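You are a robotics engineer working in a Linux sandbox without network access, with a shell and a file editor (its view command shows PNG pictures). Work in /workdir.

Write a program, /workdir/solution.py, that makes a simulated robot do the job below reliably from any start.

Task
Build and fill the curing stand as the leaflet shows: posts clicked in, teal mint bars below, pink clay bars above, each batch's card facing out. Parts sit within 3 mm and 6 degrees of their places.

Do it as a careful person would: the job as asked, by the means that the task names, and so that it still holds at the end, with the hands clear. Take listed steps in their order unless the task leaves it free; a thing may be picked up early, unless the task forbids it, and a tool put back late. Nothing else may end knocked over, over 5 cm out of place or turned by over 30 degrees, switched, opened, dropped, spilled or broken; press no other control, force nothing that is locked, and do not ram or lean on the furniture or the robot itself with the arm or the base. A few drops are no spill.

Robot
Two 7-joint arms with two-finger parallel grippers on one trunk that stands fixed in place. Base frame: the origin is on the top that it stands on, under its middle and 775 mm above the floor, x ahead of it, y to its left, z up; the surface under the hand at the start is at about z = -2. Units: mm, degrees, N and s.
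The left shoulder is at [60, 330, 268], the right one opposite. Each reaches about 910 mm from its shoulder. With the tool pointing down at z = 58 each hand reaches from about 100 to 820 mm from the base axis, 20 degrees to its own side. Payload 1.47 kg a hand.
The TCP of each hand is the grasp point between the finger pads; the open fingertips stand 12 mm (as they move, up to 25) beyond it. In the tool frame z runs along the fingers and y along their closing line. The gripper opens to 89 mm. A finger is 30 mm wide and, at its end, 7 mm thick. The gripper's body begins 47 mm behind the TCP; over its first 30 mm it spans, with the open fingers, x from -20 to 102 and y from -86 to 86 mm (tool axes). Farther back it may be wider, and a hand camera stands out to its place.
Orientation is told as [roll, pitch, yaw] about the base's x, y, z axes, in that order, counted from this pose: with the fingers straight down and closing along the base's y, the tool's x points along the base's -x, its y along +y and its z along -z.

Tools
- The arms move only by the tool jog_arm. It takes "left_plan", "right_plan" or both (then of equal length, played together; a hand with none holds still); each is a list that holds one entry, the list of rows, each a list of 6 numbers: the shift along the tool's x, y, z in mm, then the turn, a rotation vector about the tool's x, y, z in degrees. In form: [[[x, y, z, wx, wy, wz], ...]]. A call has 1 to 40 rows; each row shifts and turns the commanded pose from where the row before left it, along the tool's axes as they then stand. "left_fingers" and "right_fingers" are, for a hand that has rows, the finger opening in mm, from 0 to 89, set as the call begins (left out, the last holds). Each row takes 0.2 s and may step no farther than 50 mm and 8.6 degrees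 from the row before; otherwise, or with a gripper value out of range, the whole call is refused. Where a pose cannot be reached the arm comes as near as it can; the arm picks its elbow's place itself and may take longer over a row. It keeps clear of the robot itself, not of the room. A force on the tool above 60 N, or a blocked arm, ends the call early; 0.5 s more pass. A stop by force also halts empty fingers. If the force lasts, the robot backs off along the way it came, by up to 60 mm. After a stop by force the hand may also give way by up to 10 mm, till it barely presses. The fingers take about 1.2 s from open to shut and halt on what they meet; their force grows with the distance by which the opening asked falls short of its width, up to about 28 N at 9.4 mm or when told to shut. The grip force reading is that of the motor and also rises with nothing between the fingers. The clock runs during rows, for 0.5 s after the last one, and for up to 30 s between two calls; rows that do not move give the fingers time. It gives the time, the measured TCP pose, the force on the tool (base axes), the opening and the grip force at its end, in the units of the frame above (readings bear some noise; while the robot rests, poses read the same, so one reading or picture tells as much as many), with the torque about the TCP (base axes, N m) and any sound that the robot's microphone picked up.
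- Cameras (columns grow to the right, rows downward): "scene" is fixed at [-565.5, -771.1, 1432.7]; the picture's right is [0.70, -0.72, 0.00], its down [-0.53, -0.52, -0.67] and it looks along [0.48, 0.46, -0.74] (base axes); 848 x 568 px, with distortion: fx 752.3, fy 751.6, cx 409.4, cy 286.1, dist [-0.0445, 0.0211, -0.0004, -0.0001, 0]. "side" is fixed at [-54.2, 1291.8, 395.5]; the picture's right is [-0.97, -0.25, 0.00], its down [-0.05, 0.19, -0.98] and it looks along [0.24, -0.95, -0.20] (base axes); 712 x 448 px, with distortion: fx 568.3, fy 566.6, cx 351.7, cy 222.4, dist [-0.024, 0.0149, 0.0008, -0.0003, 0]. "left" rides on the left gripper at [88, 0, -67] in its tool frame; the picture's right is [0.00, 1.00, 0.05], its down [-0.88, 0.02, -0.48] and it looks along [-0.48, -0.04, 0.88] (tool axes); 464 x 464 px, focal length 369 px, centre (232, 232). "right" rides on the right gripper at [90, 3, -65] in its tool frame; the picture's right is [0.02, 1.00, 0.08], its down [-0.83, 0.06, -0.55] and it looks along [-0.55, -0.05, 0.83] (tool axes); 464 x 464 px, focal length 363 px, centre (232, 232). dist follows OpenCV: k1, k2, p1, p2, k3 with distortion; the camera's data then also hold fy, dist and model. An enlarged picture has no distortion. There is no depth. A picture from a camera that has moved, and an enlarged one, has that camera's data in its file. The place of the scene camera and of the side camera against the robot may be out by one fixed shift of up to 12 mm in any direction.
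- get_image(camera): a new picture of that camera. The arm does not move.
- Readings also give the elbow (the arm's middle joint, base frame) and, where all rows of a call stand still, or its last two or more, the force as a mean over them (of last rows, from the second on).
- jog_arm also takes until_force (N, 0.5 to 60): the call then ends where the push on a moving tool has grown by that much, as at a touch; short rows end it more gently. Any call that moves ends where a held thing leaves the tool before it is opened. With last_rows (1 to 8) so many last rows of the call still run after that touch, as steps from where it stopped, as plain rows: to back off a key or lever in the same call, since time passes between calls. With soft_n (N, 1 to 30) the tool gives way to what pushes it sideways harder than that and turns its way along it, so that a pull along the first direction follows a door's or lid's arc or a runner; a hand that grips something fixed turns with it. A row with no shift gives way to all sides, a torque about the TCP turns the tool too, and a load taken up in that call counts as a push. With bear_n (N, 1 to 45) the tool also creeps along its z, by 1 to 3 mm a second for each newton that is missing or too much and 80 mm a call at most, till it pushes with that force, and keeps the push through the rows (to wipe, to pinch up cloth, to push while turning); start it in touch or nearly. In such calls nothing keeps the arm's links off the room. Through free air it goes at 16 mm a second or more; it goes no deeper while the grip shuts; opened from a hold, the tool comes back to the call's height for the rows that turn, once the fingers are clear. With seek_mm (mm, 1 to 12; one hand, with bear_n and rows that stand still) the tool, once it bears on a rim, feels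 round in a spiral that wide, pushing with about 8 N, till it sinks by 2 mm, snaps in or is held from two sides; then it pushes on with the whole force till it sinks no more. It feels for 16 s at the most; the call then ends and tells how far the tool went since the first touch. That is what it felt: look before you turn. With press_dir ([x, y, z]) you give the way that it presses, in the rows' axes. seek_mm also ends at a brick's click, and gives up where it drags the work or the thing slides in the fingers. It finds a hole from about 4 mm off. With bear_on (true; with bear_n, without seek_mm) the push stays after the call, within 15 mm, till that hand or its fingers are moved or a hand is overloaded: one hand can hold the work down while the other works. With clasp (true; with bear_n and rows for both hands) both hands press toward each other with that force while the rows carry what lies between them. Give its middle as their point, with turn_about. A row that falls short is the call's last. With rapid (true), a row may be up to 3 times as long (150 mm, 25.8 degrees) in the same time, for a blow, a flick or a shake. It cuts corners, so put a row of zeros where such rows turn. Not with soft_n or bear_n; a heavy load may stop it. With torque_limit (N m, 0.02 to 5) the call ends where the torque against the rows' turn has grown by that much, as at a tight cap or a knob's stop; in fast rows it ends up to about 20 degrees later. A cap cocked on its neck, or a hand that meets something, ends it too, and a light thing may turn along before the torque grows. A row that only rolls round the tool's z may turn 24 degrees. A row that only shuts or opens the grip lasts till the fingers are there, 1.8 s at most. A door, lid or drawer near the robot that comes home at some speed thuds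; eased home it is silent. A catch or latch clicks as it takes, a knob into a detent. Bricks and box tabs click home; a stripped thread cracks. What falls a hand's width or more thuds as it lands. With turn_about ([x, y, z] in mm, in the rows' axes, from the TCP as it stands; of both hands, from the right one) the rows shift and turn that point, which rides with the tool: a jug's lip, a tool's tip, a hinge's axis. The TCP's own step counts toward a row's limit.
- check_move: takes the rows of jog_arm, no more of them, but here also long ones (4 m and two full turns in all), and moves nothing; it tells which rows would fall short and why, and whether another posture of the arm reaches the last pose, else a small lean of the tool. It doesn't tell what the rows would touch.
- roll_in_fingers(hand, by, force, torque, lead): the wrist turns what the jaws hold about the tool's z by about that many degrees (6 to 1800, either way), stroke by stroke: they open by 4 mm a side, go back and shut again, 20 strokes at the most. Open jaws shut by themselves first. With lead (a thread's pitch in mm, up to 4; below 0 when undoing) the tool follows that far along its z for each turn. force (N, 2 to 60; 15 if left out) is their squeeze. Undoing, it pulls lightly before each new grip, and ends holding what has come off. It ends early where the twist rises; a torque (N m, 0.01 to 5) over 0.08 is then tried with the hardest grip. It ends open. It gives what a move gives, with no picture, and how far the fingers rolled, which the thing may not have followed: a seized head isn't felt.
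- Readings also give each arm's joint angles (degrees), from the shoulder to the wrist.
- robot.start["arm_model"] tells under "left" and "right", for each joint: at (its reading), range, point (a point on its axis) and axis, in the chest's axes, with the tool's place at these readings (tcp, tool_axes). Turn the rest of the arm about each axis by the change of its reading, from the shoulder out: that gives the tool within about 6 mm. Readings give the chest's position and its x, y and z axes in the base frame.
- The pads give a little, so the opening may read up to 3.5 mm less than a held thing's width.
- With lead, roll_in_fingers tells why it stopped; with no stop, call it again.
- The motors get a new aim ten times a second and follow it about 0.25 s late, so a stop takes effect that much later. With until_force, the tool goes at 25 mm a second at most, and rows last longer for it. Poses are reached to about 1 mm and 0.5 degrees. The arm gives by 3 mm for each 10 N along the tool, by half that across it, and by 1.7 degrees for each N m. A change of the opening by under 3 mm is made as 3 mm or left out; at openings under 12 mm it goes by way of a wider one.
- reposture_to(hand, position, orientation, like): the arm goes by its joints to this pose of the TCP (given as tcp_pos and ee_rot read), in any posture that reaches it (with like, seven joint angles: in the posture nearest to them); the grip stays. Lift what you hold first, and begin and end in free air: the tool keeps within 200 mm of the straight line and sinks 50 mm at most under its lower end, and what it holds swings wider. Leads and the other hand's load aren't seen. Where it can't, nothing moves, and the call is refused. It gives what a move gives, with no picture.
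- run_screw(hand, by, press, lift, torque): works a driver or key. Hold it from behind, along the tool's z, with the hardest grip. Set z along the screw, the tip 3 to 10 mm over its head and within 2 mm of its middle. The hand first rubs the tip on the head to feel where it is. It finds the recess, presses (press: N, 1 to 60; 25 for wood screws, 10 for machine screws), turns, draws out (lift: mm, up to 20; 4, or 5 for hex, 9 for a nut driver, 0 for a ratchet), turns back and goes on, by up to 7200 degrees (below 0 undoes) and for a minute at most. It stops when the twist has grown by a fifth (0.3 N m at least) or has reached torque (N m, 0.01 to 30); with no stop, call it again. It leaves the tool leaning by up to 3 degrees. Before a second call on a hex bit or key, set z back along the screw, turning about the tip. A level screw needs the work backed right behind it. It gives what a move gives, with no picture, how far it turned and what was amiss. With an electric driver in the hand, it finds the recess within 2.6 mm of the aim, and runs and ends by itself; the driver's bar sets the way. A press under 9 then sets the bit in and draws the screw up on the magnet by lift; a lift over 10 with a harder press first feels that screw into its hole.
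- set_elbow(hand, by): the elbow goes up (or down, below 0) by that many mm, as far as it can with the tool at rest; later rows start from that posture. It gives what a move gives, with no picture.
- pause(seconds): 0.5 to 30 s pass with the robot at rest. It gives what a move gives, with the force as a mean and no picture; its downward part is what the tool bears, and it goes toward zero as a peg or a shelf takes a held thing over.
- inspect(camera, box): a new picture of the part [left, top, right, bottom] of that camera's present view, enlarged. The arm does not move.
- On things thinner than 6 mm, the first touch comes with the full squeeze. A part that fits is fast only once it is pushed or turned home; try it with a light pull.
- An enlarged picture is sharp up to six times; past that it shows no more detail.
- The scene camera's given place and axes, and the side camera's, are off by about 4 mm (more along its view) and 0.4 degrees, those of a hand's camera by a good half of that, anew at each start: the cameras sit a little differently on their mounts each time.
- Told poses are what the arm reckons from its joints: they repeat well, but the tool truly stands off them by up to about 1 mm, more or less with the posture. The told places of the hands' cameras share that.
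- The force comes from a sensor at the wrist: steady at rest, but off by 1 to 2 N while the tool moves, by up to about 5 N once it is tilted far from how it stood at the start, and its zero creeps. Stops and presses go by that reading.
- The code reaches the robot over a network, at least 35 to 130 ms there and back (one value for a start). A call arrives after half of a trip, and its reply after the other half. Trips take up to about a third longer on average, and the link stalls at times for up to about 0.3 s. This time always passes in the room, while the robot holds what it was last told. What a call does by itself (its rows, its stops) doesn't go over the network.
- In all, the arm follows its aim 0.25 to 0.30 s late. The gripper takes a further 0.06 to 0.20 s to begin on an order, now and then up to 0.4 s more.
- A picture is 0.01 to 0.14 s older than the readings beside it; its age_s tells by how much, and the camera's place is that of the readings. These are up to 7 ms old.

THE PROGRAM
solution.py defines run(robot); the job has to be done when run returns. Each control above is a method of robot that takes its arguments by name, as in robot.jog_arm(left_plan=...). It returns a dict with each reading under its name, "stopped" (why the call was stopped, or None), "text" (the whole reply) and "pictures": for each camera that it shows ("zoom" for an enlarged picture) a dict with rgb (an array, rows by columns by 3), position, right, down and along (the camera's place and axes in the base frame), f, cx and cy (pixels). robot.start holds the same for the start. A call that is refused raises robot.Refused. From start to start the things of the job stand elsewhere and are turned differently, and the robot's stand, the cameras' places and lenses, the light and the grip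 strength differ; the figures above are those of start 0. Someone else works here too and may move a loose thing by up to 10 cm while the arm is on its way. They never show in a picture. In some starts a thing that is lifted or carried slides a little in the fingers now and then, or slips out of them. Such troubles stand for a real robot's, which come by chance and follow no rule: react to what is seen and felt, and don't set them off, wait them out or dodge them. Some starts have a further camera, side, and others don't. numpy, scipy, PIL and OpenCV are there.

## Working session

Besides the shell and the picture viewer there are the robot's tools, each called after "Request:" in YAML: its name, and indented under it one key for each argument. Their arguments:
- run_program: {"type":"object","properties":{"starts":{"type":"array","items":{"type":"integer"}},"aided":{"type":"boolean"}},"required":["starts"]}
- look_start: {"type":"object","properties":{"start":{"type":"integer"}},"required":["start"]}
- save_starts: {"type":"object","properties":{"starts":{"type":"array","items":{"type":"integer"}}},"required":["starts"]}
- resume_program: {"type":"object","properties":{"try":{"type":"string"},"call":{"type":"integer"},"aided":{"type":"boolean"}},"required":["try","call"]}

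Start 0 reads:
time: 0.0
left_tcp_pos: [463.0, 443.0, 264.3]
left_ee_rot: [0.0, 0.0, 0.0]
left_force: [0.0, 0.0, 0.0]
left_wrist_torque: [0.0, 0.0, 0.0]
left_width: 88.7
left_grip_force: 0.1
left_joint angles: [-59.0, -14.6, 39.5, 122.5, 9.8, 69.1, 156.1]
left_elbow: [71.0, 282.9, 562.1]
right_tcp_pos: [506.6, 13.5, 263.6]
right_ee_rot: [0.0, 0.1, 0.1]
right_force: [0.0, 0.0, 0.0]
right_wrist_torque: [0.0, 0.0, 0.0]
right_width: 88.7
right_grip_force: 0.1
right_joint angles: [21.8, 18.1, 18.8, 89.0, -6.0, 74.0, -138.6]
right_elbow: [181.9, -263.0, 531.1]
chest position: [0.1, -0.1, 268.0]
chest axes: [[1.0, 0.0002, 0.0], [-0.0002, 1.0, 0.0], [0.0, 0.0, 1.0]]
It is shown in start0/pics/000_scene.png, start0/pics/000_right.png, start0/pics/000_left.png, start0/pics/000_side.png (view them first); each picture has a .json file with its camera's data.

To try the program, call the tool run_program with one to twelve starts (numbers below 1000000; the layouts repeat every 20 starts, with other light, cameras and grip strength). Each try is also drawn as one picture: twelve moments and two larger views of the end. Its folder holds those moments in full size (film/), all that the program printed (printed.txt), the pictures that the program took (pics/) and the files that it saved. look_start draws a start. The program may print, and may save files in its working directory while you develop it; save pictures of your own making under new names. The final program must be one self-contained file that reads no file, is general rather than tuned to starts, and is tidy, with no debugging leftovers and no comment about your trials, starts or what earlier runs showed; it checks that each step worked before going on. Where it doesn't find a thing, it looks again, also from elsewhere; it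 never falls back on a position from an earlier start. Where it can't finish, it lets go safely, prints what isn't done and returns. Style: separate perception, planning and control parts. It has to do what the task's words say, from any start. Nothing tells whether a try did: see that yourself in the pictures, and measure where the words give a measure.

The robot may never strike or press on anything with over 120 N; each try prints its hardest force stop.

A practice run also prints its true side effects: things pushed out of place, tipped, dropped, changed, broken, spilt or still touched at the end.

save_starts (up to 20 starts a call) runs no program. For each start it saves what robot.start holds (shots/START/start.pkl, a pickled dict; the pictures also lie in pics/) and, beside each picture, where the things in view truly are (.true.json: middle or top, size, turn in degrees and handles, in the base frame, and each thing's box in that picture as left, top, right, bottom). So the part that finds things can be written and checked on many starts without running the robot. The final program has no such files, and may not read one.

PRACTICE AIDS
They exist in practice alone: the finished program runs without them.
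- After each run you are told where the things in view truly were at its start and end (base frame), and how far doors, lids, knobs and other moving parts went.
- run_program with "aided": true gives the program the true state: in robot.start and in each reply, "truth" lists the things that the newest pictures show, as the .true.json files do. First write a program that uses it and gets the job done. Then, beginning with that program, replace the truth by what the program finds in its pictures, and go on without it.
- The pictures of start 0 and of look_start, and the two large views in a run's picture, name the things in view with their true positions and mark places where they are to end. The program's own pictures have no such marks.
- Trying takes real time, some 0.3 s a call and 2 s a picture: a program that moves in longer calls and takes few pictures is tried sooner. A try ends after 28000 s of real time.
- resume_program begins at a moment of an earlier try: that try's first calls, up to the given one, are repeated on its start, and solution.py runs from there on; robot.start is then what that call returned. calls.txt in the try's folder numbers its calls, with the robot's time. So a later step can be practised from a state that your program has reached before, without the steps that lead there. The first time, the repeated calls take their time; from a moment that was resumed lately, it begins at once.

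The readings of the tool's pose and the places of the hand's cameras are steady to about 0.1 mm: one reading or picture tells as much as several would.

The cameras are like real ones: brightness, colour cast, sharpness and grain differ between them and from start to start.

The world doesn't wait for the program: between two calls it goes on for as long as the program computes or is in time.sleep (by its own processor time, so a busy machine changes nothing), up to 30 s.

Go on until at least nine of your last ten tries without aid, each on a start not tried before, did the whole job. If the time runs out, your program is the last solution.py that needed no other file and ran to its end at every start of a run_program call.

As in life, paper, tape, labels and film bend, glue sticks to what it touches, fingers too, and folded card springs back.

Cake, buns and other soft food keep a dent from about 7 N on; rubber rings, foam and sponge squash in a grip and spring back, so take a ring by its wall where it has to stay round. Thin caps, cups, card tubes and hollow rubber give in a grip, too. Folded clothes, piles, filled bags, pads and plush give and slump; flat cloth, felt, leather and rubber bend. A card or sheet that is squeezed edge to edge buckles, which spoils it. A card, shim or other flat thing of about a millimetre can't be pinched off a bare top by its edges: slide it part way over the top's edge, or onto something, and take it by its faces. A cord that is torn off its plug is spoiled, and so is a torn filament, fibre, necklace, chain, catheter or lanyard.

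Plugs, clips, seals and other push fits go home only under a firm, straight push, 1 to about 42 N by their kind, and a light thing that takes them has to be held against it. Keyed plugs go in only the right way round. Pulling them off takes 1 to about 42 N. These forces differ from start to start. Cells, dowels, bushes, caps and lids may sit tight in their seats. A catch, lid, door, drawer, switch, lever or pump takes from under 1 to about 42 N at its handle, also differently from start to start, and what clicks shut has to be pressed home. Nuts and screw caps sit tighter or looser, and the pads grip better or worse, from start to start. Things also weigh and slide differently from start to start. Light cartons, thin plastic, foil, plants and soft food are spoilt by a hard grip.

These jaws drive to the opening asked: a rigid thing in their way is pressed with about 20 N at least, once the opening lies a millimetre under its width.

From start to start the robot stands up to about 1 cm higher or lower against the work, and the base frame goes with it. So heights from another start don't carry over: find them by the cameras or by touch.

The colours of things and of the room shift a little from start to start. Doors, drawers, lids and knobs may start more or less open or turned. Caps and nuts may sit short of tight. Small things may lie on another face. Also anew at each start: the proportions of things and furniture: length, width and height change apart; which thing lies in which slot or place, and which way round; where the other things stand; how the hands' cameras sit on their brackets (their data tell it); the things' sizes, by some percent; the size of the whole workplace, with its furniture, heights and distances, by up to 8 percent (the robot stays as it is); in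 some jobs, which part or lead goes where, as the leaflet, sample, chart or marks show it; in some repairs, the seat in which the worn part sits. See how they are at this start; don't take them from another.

```bash
cd /workdir; ls -laR . | head -50; for f in start0/pics/*.json; do echo $f; cat $f; echo; done; nproc; free -g; python3 -c "import cv2, numpy, scipy; print(cv2.__version__, numpy.__version__, scipy.__version__)"
```

```text
.:
total 16
drwxr-xr-x  4 agent agent 4096 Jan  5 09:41 .
drwxr-xr-x 22 root  root  4096 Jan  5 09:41 ..
drwxr-xr-x  2 agent agent 4096 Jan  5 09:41 pics
drwxr-xr-x  3 agent agent 4096 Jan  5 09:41 start0

./pics:
total 8
drwxr-xr-x 2 agent agent 4096 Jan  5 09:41 .
drwxr-xr-x 4 agent agent 4096 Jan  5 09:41 ..

./start0:
total 12
drwxr-xr-x 3 agent agent 4096 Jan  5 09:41 .
drwxr-xr-x 4 agent agent 4096 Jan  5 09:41 ..
drwxr-xr-x 2 agent agent 4096 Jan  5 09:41 pics

./start0/pics:
total 1704
drwxr-xr-x 2 agent agent   4096 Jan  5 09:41 .
drwxr-xr-x 3 agent agent   4096 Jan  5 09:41 ..
-rw-r--r-- 1 agent agent    195 Jan  1  1970 000_left.json
-rw-r--r-- 1 agent agent 239438 Jan  1  1970 000_left.png
-rw-r--r-- 1 agent agent    196 Jan  1  1970 000_right.json
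-rw-r--r-- 1 agent agent 341569 Jan  1  1970 000_right.png
-rw-r--r-- 1 agent agent    278 Jan  1  1970 000_scene.json
-rw-r--r-- 1 agent agent 709609 Jan  1  1970 000_scene.png
-rw-r--r-- 1 agent agent    272 Jan  1  1970 000_side.json
-rw-r--r-- 1 agent agent 419703 Jan  1  1970 000_side.png
start0/pics/000_left.json
{"position": [375.9, 443.0, 331.4], "right": [-0.0023, 0.9989, -0.0465], "down": [0.8801, 0.024, 0.4742], "along": [0.4749, -0.0398, -0.8792], "f": 369.3, "cx": 232.0, "cy": 232.0, "age_s": 0.04}
start0/pics/000_right.json
{"position": [416.7, 15.7, 330.5], "right": [-0.0251, 0.9968, -0.0765], "down": [0.8365, 0.0628, 0.5444], "along": [0.5473, -0.0503, -0.8354], "f": 363.3, "cx": 232.0, "cy": 232.0, "age_s": 0.045}
start0/pics/000_scene.json
{"position": [-565.5, -771.1, 1432.7], "right": [0.6963, -0.7177, 0.0], "down": [-0.5344, -0.5185, -0.6676], "along": [0.4791, 0.4648, -0.7446], "f": 752.3, "cx": 409.4, "cy": 286.1, "fy": 751.6, "dist": [-0.0445, 0.0211, -0.0004, -0.0001, 0], "model": "radial", "age_s": 0.026}
start0/pics/000_side.json
{"position": [-54.2, 1291.8, 395.5], "right": [-0.9684, -0.2494, 0.0], "down": [-0.0496, 0.1928, -0.98], "along": [0.2444, -0.949, -0.1991], "f": 568.3, "cx": 351.7, "cy": 222.4, "fy": 566.6, "dist": [-0.024, 0.0149, 0.0008, -0.0003, 0], "model": "radial", "age_s": 0.037}
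2
               total        used        free      shared  buff/cache   available
Mem:               3           0           3           0           0           3
Swap:              0           0           0
4.12.0 2.3.5 1.16.1
```

View /workdir/start0/pics/000_scene.png

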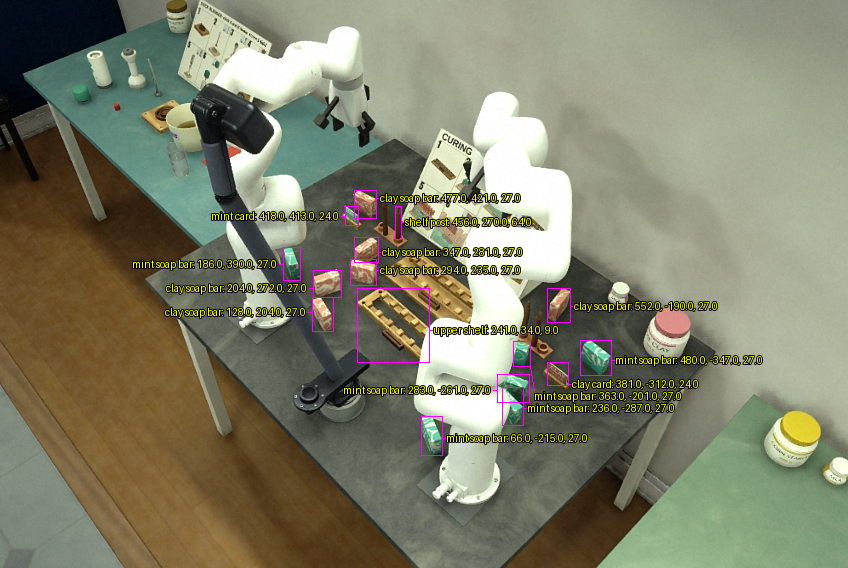

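View /workdir/start0/pics/000_right.png

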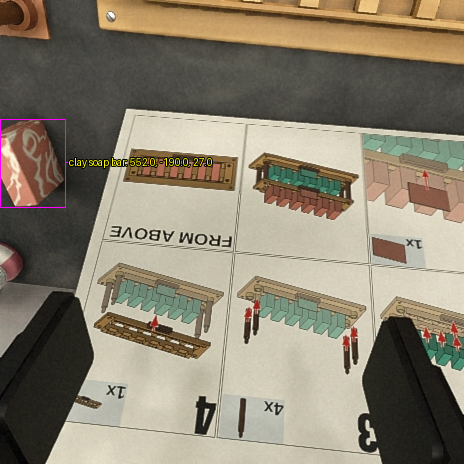

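View /workdir/start0/pics/000_left.png

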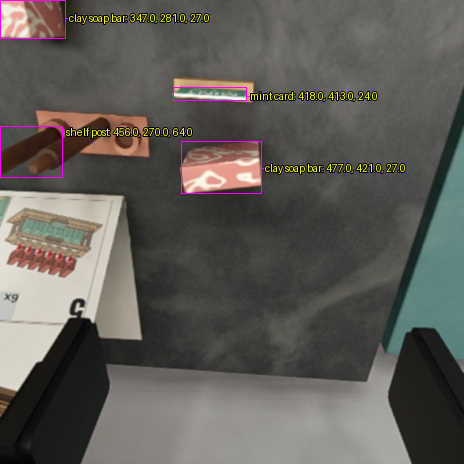

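View /workdir/start0/pics/000_side.png

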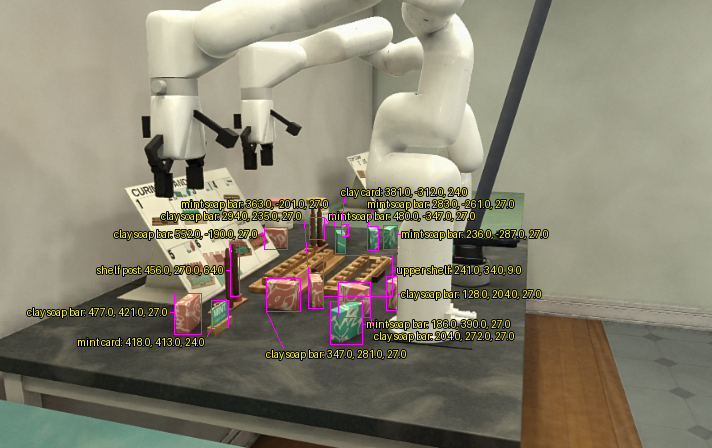

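Request:
save_starts:
  starts: [0,1,2,3,4,5,6,7,8,9,10,11,12,13,14,15,16,17,18,19]

```text
shots/0: start.pkl, pics/000_scene.true.json, pics/000_right.true.json, pics/000_left.true.json, pics/000_side.true.json
shots/1: start.pkl, pics/000_scene.true.json, pics/000_right.true.json, pics/000_left.true.json, pics/000_side.true.json
shots/2: start.pkl, pics/000_scene.true.json, pics/000_right.true.json, pics/000_left.true.json, pics/000_side.true.json
shots/3: start.pkl, pics/000_scene.true.json, pics/000_right.true.json, pics/000_left.true.json, pics/000_side.true.json
shots/4: start.pkl, pics/000_scene.true.json, pics/000_right.true.json, pics/000_left.true.json, pics/000_side.true.json
shots/5: start.pkl, pics/000_scene.true.json, pics/000_right.true.json, pics/000_left.true.json, pics/000_side.true.json
shots/6: start.pkl, pics/000_scene.true.json, pics/000_right.true.json, pics/000_left.true.json, pics/000_side.true.json
shots/7: start.pkl, pics/000_scene.true.json, pics/000_right.true.json, pics/000_left.true.json, pics/000_side.true.json
shots/8: start.pkl, pics/000_scene.true.json, pics/000_right.true.json, pics/000_left.true.json, pics/000_side.true.json
shots/9: start.pkl, pics/000_scene.true.json, pics/000_right.true.json, pics/000_left.true.json, pics/000_side.true.json
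shots/10: start.pkl, pics/000_scene.true.json, pics/000_right.true.json, pics/000_left.true.json, pics/000_side.true.json
shots/11: start.pkl, pics/000_scene.true.json, pics/000_right.true.json, pics/000_left.true.json, pics/000_side.true.json
shots/12: start.pkl, pics/000_scene.true.json, pics/000_right.true.json, pics/000_left.true.json, pics/000_side.true.json
shots/13: start.pkl, pics/000_scene.true.json, pics/000_right.true.json, pics/000_left.true.json, pics/000_side.true.json
shots/14: start.pkl, pics/000_scene.true.json, pics/000_right.true.json, pics/000_left.true.json, pics/000_side.true.json
shots/15: start.pkl, pics/000_scene.true.json, pics/000_right.true.json, pics/000_left.true.json, pics/000_side.true.json
shots/16: start.pkl, pics/000_scene.true.json, pics/000_right.true.json, pics/000_left.true.json, pics/000_side.true.json
shots/17: start.pkl, pics/000_scene.true.json, pics/000_right.true.json, pics/000_left.true.json, pics/000_side.true.json
shots/18: start.pkl, pics/000_scene.true.json, pics/000_right.true.json, pics/000_left.true.json, pics/000_side.true.json
shots/19: start.pkl, pics/000_scene.true.json, pics/000_right.true.json, pics/000_left.true.json, pics/000_side.true.json
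```

```bash
cd /workdir; ls -R shots/0; for f in shots/0/pics/*.true.json; do echo $f; cat $f; echo; done; python3 -c "
import pickle
d=pickle.load(open('shots/0/start.pkl','rb'))
for k,v in d.items():
    if k=='pictures':
        for c,p in v.items(): print(c,{a:(b.shape if a=='rgb' else b) for a,b in p.items()})
    else: print(k,repr(v))
"
```

```text
shots/0:
pics
start.pkl

shots/0/pics:
000_left.json
000_left.png
000_left.true.json
000_right.json
000_right.png
000_right.true.json
000_scene.json
000_scene.png
000_scene.true.json
000_side.json
000_side.png
000_side.true.json
shots/0/pics/000_left.true.json
{"time_s": 0.0, "things": [{"name": "upper shelf", "centre": [241.0, 34.0, 9.0], "size": [293.0, 90.0, 22.0], "yaw": -95.0, "tilt": 0, "foot_top_z": [-2.0, 20.0]}, {"name": "mint soap bar", "centre": [480.0, -347.0, 27.0], "size": [22.0, 63.0, 56.0], "yaw": -5.0, "tilt": 0, "foot_top_z": [-2.0, 55.0]}, {"name": "mint soap bar", "centre": [283.0, -261.0, 27.0], "size": [22.0, 63.0, 56.0], "yaw": -161.0, "tilt": 0, "foot_top_z": [-2.0, 55.0]}, {"name": "mint soap bar", "centre": [186.0, 390.0, 27.0], "size": [22.0, 63.0, 56.0], "yaw": -25.0, "tilt": 0, "foot_top_z": [-2.0, 55.0]}, {"name": "mint soap bar", "centre": [236.0, -287.0, 27.0], "size": [22.0, 63.0, 56.0], "yaw": 170.0, "tilt": 0, "foot_top_z": [-2.0, 55.0]}, {"name": "mint soap bar", "centre": [66.0, -215.0, 27.0], "size": [22.0, 63.0, 56.0], "yaw": 153.0, "tilt": 0, "foot_top_z": [-2.0, 55.0]}, {"name": "mint soap bar", "centre": [363.0, -201.0, 27.0], "size": [22.0, 63.0, 56.0], "yaw": -158.0, "tilt": 0, "foot_top_z": [-2.0, 55.0]}, {"name": "mint card", "centre": [418.0, 413.0, 24.0], "size": [54.0, 2.0, 43.0], "yaw": -93.0, "tilt": 0, "foot_top_z": [3.0, 46.0], "box": [173, 87, 246, 100]}, {"name":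 "clay soap bar", "centre": [204.0, 272.0, 27.0], "size": [22.0, 63.0, 56.0], "yaw": -112.0, "tilt": 0, "foot_top_z": [-2.0, 55.0]}, {"name": "clay soap bar", "centre": [347.0, 281.0, 27.0], "size": [22.0, 63.0, 56.0], "yaw": 88.0, "tilt": 0, "foot_top_z": [-2.0, 55.0], "box": [0, 0, 65, 38]}, {"name": "clay soap bar", "centre": [477.0, 421.0, 27.0], "size": [22.0, 63.0, 56.0], "yaw": 7.0, "tilt": 0, "foot_top_z": [-2.0, 55.0], "box": [181, 141, 261, 193]}, {"name": "clay soap bar", "centre": [552.0, -190.0, 27.0], "size": [22.0, 63.0, 56.0], "yaw": -82.0, "tilt": 0, "foot_top_z": [-2.0, 55.0]}, {"name": "clay soap bar", "centre": [128.0, 204.0, 27.0], "size": [22.0, 63.0, 56.0], "yaw": 163.0, "tilt": 0, "foot_top_z": [-2.0, 55.0]}, {"name": "clay soap bar", "centre": [294.0, 235.0, 27.0], "size": [22.0, 63.0, 56.0], "yaw": -155.0, "tilt": 0, "foot_top_z": [-2.0, 55.0]}, {"name": "clay card", "centre": [381.0, -312.0, 24.0], "size": [54.0, 2.0, 43.0], "yaw": -93.0, "tilt": 0, "foot_top_z": [3.0, 46.0]}, {"name": "shelf post", "centre": [456.0, 270.0, 64.0], "size": [14.0, 14.0, 122.0], "yaw": -93.0, "tilt": 0, "foot_top_z": [3.0, 124.0], "box": [0, 126, 62, 177]}]}
shots/0/pics/000_right.true.json
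{"time_s": 0.0, "things": [{"name": "upper shelf", "centre": [241.0, 34.0, 9.0], "size": [293.0, 90.0, 22.0], "yaw": -95.0, "tilt": 0, "foot_top_z": [-2.0, 20.0]}, {"name": "mint soap bar", "centre": [480.0, -347.0, 27.0], "size": [22.0, 63.0, 56.0], "yaw": -5.0, "tilt": 0, "foot_top_z": [-2.0, 55.0]}, {"name": "mint soap bar", "centre": [283.0, -261.0, 27.0], "size": [22.0, 63.0, 56.0], "yaw": -161.0, "tilt": 0, "foot_top_z": [-2.0, 55.0]}, {"name": "mint soap bar", "centre": [186.0, 390.0, 27.0], "size": [22.0, 63.0, 56.0], "yaw": -25.0, "tilt": 0, "foot_top_z": [-2.0, 55.0]}, {"name": "mint soap bar", "centre": [236.0, -287.0, 27.0], "size": [22.0, 63.0, 56.0], "yaw": 170.0, "tilt": 0, "foot_top_z": [-2.0, 55.0]}, {"name": "mint soap bar", "centre": [66.0, -215.0, 27.0], "size": [22.0, 63.0, 56.0], "yaw": 153.0, "tilt": 0, "foot_top_z": [-2.0, 55.0]}, {"name": "mint soap bar", "centre": [363.0, -201.0, 27.0], "size": [22.0, 63.0, 56.0], "yaw": -158.0, "tilt": 0, "foot_top_z": [-2.0, 55.0]}, {"name": "mint card", "centre": [418.0, 413.0, 24.0], "size": [54.0, 2.0, 43.0], "yaw": -93.0, "tilt": 0, "foot_top_z": [3.0, 46.0]}, {"name": "clay soap bar", "centre": [204.0, 272.0, 27.0], "size": [22.0, 63.0, 56.0], "yaw": -112.0, "tilt": 0, "foot_top_z": [-2.0, 55.0]}, {"name": "clay soap bar", "centre": [347.0, 281.0, 27.0], "size": [22.0, 63.0, 56.0], "yaw": 88.0, "tilt": 0, "foot_top_z": [-2.0, 55.0]}, {"name": "clay soap bar", "centre": [477.0, 421.0, 27.0], "size": [22.0, 63.0, 56.0], "yaw": 7.0, "tilt": 0, "foot_top_z": [-2.0, 55.0]}, {"name": "clay soap bar", "centre": [552.0, -190.0, 27.0], "size": [22.0, 63.0, 56.0], "yaw": -82.0, "tilt": 0, "foot_top_z": [-2.0, 55.0], "box": [0, 119, 65, 207]}, {"name": "clay soap bar", "centre": [128.0, 204.0, 27.0], "size": [22.0,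 63.0, 56.0], "yaw": 163.0, "tilt": 0, "foot_top_z": [-2.0, 55.0]}, {"name": "clay soap bar", "centre": [294.0, 235.0, 27.0], "size": [22.0, 63.0, 56.0], "yaw": -155.0, "tilt": 0, "foot_top_z": [-2.0, 55.0]}, {"name": "clay card", "centre": [381.0, -312.0, 24.0], "size": [54.0, 2.0, 43.0], "yaw": -93.0, "tilt": 0, "foot_top_z": [3.0, 46.0]}, {"name": "shelf post", "centre": [456.0, 270.0, 64.0], "size": [14.0, 14.0, 122.0], "yaw": -93.0, "tilt": 0, "foot_top_z": [3.0, 124.0]}]}
shots/0/pics/000_scene.true.json
{"time_s": 0.0, "things": [{"name": "upper shelf", "centre": [241.0, 34.0, 9.0], "size": [293.0, 90.0, 22.0], "yaw": -95.0, "tilt": 0, "foot_top_z": [-2.0, 20.0], "box": [357, 288, 429, 362]}, {"name": "mint soap bar", "centre": [480.0, -347.0, 27.0], "size": [22.0, 63.0, 56.0], "yaw": -5.0, "tilt": 0, "foot_top_z": [-2.0, 55.0], "box": [580, 340, 611, 375]}, {"name": "mint soap bar", "centre": [283.0, -261.0, 27.0], "size": [22.0, 63.0, 56.0], "yaw": -161.0, "tilt": 0, "foot_top_z": [-2.0, 55.0], "box": [497, 374, 529, 402]}, {"name": "mint soap bar", "centre": [186.0, 390.0, 27.0], "size": [22.0, 63.0, 56.0], "yaw": -25.0, "tilt": 0, "foot_top_z": [-2.0, 55.0], "box": [283, 247, 300, 280]}, {"name": "mint soap bar", "centre": [236.0, -287.0, 27.0], "size": [22.0, 63.0, 56.0], "yaw": 170.0, "tilt": 0, "foot_top_z": [-2.0, 55.0], "box": [502, 387, 523, 425]}, {"name": "mint soap bar", "centre": [66.0, -215.0, 27.0], "size": [22.0, 63.0, 56.0], "yaw": 153.0, "tilt": 0, "foot_top_z": [-2.0, 55.0], "box": [421, 416, 442, 455]}, {"name": "mint soap bar", "centre": [363.0, -201.0, 27.0], "size": [22.0, 63.0, 56.0], "yaw": -158.0, "tilt": 0, "foot_top_z": [-2.0, 55.0], "box": [513, 341, 530, 366]}, {"name": "mint card", "centre": [418.0, 413.0, 24.0], "size": [54.0, 2.0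, 43.0], "yaw": -93.0, "tilt": 0, "foot_top_z": [3.0, 46.0], "box": [345, 206, 358, 225]}, {"name": "clay soap bar", "centre": [204.0, 272.0, 27.0], "size": [22.0, 63.0, 56.0], "yaw": -112.0, "tilt": 0, "foot_top_z": [-2.0, 55.0], "box": [313, 270, 341, 297]}, {"name": "clay soap bar", "centre": [347.0, 281.0, 27.0], "size": [22.0, 63.0, 56.0], "yaw": 88.0, "tilt": 0, "foot_top_z": [-2.0, 55.0], "box": [354, 237, 378, 262]}, {"name": "clay soap bar", "centre": [477.0, 421.0, 27.0], "size": [22.0, 63.0, 56.0], "yaw": 7.0, "tilt": 0, "foot_top_z": [-2.0, 55.0], "box": [354, 190, 376, 218]}, {"name": "clay soap bar", "centre": [552.0, -190.0, 27.0], "size": [22.0, 63.0, 56.0], "yaw": -82.0, "tilt": 0, "foot_top_z": [-2.0, 55.0], "box": [547, 288, 570, 322]}, {"name": "clay soap bar", "centre": [128.0, 204.0, 27.0], "size": [22.0, 63.0, 56.0], "yaw": 163.0, "tilt": 0, "foot_top_z": [-2.0, 55.0], "box": [312, 297, 333, 331]}, {"name": "clay soap bar", "centre": [294.0, 235.0, 27.0], "size": [22.0, 63.0, 56.0], "yaw": -155.0, "tilt": 0, "foot_top_z": [-2.0, 55.0], "box": [350, 259, 376, 285]}, {"name": "clay card", "centre": [381.0, -312.0, 24.0], "size": [54.0, 2.0, 43.0], "yaw": -93.0, "tilt": 0, "foot_top_z": [3.0, 46.0], "box": [547, 362, 568, 385]}, {"name": "shelf post", "centre": [456.0, 270.0, 64.0], "size": [14.0, 14.0, 122.0], "yaw": -93.0, "tilt": 0, "foot_top_z": [3.0, 124.0], "box": [395, 206, 401, 239]}]}
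shots/0/pics/000_side.true.json
{"time_s": 0.0, "things": [{"name": "upper shelf", "centre": [241.0, 34.0, 9.0], "size": [293.0, 90.0, 22.0], "yaw": -95.0, "tilt": 0, "foot_top_z": [-2.0, 20.0], "box": [323, 255, 392, 296]}, {"name": "mint soap bar", "centre": [480.0, -347.0, 27.0], "size": [22.0, 63.0, 56.0], "yaw": -5.0, "tilt": 0, "foot_top_z": [-2.0, 55.0], "box": [309, 217, 324, 239]}, {"name": "mint soap bar", "centre": [283.0, -261.0, 27.0], "size": [22.0, 63.0, 56.0], "yaw": -161.0, "tilt": 0, "foot_top_z": [-2.0, 55.0], "box": [367, 226, 378, 250]}, {"name": "mint soap bar", "centre": [186.0, 390.0, 27.0], "size": [22.0, 63.0, 56.0], "yaw": -25.0, "tilt": 0, "foot_top_z": [-2.0, 55.0], "box": [330, 301, 362, 344]}, {"name": "mint soap bar", "centre": [236.0, -287.0, 27.0], "size": [22.0, 63.0, 56.0], "yaw": 170.0, "tilt": 0, "foot_top_z": [-2.0, 55.0], "box": [383, 225, 397, 249]}, {"name": "mint soap bar", "centre": [66.0, -215.0, 27.0], "size": [22.0, 63.0, 56.0], "yaw": 153.0, "tilt": 0, "foot_top_z": [-2.0, 55.0]}, {"name": "mint soap bar", "centre": [363.0, -201.0, 27.0], "size": [22.0, 63.0, 56.0], "yaw": -158.0, "tilt": 0, "foot_top_z": [-2.0, 55.0], "box": [335, 229, 345, 253]}, {"name": "mint card", "centre": [418.0, 413.0, 24.0], "size": [54.0, 2.0, 43.0], "yaw": -93.0, "tilt": 0, "foot_top_z": [3.0, 46.0], "box": [211, 300, 228, 327]}, {"name": "clay soap bar", "centre": [204.0, 272.0, 27.0], "size": [22.0, 63.0, 56.0], "yaw": -112.0, "tilt": 0, "foot_top_z": [-2.0, 55.0], "box": [338, 282, 370, 317]}, {"name": "clay soap bar", "centre": [347.0, 281.0, 27.0], "size": [22.0, 63.0, 56.0], "yaw": 88.0, "tilt": 0, "foot_top_z": [-2.0, 55.0], "box": [266, 278, 300, 311]}, {"name": "clay soap bar", "centre": [477.0, 421.0, 27.0], "size": [22.0, 63.0, 56.0],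 "yaw": 7.0, "tilt": 0, "foot_top_z": [-2.0, 55.0], "box": [174, 293, 201, 334]}, {"name": "clay soap bar", "centre": [552.0, -190.0, 27.0], "size": [22.0, 63.0, 56.0], "yaw": -82.0, "tilt": 0, "foot_top_z": [-2.0, 55.0], "box": [264, 227, 287, 249]}, {"name": "clay soap bar", "centre": [128.0, 204.0, 27.0], "size": [22.0, 63.0, 56.0], "yaw": 163.0, "tilt": 0, "foot_top_z": [-2.0, 55.0], "box": [386, 276, 397, 310]}, {"name": "clay soap bar", "centre": [294.0, 235.0, 27.0], "size": [22.0, 63.0, 56.0], "yaw": -155.0, "tilt": 0, "foot_top_z": [-2.0, 55.0], "box": [308, 273, 323, 308]}, {"name": "clay card", "centre": [381.0, -312.0, 24.0], "size": [54.0, 2.0, 43.0], "yaw": -93.0, "tilt": 0, "foot_top_z": [3.0, 46.0], "box": [341, 224, 348, 236]}, {"name": "shelf post", "centre": [456.0, 270.0, 64.0], "size": [14.0, 14.0, 122.0], "yaw": -93.0, "tilt": 0, "foot_top_z": [3.0, 124.0], "box": [230, 243, 239, 296]}]}
stopped None
text 'time: 0.0\nleft_tcp_pos: [463.0, 443.0, 264.3]\nleft_ee_rot: [0.0, 0.0, 0.0]\nleft_force: [0.0, 0.0, 0.0]\nleft_wrist_torque: [0.0, 0.0, 0.0]\nleft_width: 88.7\nleft_grip_force: 0.1\nleft_joint angles: [-59.0, -14.6, 39.5, 122.5, 9.8, 69.1, 156.1]\nleft_elbow: [71.0, 282.9, 562.1]\nright_tcp_pos: [506.6, 13.5, 263.6]\nright_ee_rot: [0.0, 0.1, 0.1]\nright_force: [0.0, 0.0, 0.0]\nright_wrist_torque: [0.0, 0.0, 0.0]\nright_width: 88.7\nright_grip_force: 0.1\nright_joint angles: [21.8, 18.1, 18.8, 89.0, -6.0, 74.0, -138.6]\nright_elbow: [181.9, -263.0, 531.1]\nchest position: [0.1, -0.1, 268.0]\nchest axes: [[1.0, 0.0002, 0.0], [-0.0002, 1.0, 0.0], [0.0, 0.0, 1.0]]'
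time 0.0
left_tcp_pos [463.0, 443.0, 264.3]
left_ee_rot [0.0, 0.0, 0.0]
left_force [0.0, 0.0, 0.0]
left_wrist_torque [0.0, 0.0, 0.0]
left_width 88.7
left_grip_force 0.1
left_joint angles [-59.0, -14.6, 39.5, 122.5, 9.8, 69.1, 156.1]
left_elbow [71.0, 282.9, 562.1]
right_tcp_pos [506.6, 13.5, 263.6]
right_ee_rot [0.0, 0.1, 0.1]
right_force [0.0, 0.0, 0.0]
right_wrist_torque [0.0, 0.0, 0.0]
right_width 88.7
right_grip_force 0.1
right_joint angles [21.8, 18.1, 18.8, 89.0, -6.0, 74.0, -138.6]
right_elbow [181.9, -263.0, 531.1]
chest position [0.1, -0.1, 268.0]
chest axes [[1.0, 0.0002, 0.0], [-0.0002, 1.0, 0.0], [0.0, 0.0, 1.0]]
scene {'position': array([-565.5, -771.1, 1432.7]), 'right': array([ 0.6963, -0.7177,  0.    ]), 'down': array([-0.5344, -0.5185, -0.6676]), 'along': array([ 0.4791,  0.4648, -0.7446]), 'f': 752.3, 'cx': 409.4, 'cy': 286.1, 'fy': 751.6, 'dist': array([-0.0445,  0.0211, -0.0004, -0.0001,  0.    ]), 'model': 'radial', 'age_s': 0.026, 'rgb': (568, 848, 3)}
right {'position': array([416.7,  15.7, 330.5]), 'right': array([-0.0251,  0.9968, -0.0765]), 'down': array([0.8365, 0.0628, 0.5444]), 'along': array([ 0.5473, -0.0503, -0.8354]), 'f': 363.3, 'cx': 232.0, 'cy': 232.0, 'age_s': 0.045, 'rgb': (464, 464, 3)}
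left {'position': array([375.9, 443. , 331.4]), 'right': array([-0.0023,  0.9989, -0.0465]), 'down': array([0.8801, 0.024 , 0.4742]), 'along': array([ 0.4749, -0.0398, -0.8792]), 'f': 369.3, 'cx': 232.0, 'cy': 232.0, 'age_s': 0.04, 'rgb': (464, 464, 3)}
side {'position': array([ -54.2, 1291.8,  395.5]), 'right': array([-0.9684, -0.2494,  0.    ]), 'down': array([-0.0496,  0.1928, -0.98  ]), 'along': array([ 0.2444, -0.949 , -0.1991]), 'f': 568.3, 'cx': 351.7, 'cy': 222.4, 'fy': 566.6, 'dist': array([-0.024 ,  0.0149,  0.0008, -0.0003,  0.    ]), 'model': 'radial', 'age_s': 0.037, 'rgb': (448, 712, 3)}
arm_model {'left': {'at': [-58.95, -14.57, 39.46, 122.49, 9.85, 69.12, 156.07], 'range': [[-175.0, 175.0], [-116.0, 118.0], [-175.0, 175.0], [-3.0, 181.0], [-175.0, 175.0], [-95.0, 178.0], [-175.0, 175.0]], 'point': [[60.0, 330.0, 0.0], [60.0, 330.0, 0.0], [22.0, 266.8, 283.6], [70.8, 283.3, 293.8], [393.5, 412.1, 243.2], [393.5, 412.1, 243.2], [463.0, 443.0, 146.3]], 'axis': [[0.0, 0.0, -1.0], [-0.8568, 0.5157, 0.0], [0.1297, 0.2155, -0.9678], [-0.3443, 0.9251, 0.1599], [-0.854, -0.3794, 0.356], [-0.4059, 0.9139, 0.0001], [-0.0004, -0.0002, 1.0]], 'slides': [False, False, False, False, False, False, False], 'tcp': [463.1, 443.0, -3.5], 'tool_axes': [[-1.0, -0.0004, -0.0004], [-0.0004, 1.0, 0.0002], [0.0004, 0.0002, -1.0]]}, 'right': {'at': [21.84, 18.06, 18.82, 89.0, -5.96, 73.99, -138.62], 'range': [[-175.0, 175.0], [-116.0, 118.0], [-175.0, 175.0], [-3.0, 181.0], [-175.0, 175.0], [-95.0, 178.0], [-175.0, 175.0]], 'point': [[60.0, -330.0, 0.0], [60.0, -330.0, 0.0], [144.3, -296.2, 278.6], [181.9, -262.9, 263.2], [449.9, -36.9, 242.4], [449.9, -36.9, 242.4], [506.7, 13.3, 145.4]], 'axis': [[0.0, 0.0, 1.0], [-0.372, 0.9282, 0.0], [0.2878, 0.1153, 0.9507], [-0.6368, 0.7645,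 0.1], [0.7202, 0.6362, -0.2768], [-0.662, 0.7495, 0.0002], [-0.0009, -0.0005, -1.0]], 'slides': [False, False, False, False, False, False, False], 'tcp': [506.6, 13.2, -4.4], 'tool_axes': [[-1.0, -0.0013, 0.0009], [-0.0013, 1.0, -0.0005], [-0.0009, -0.0005, -1.0]]}}
```

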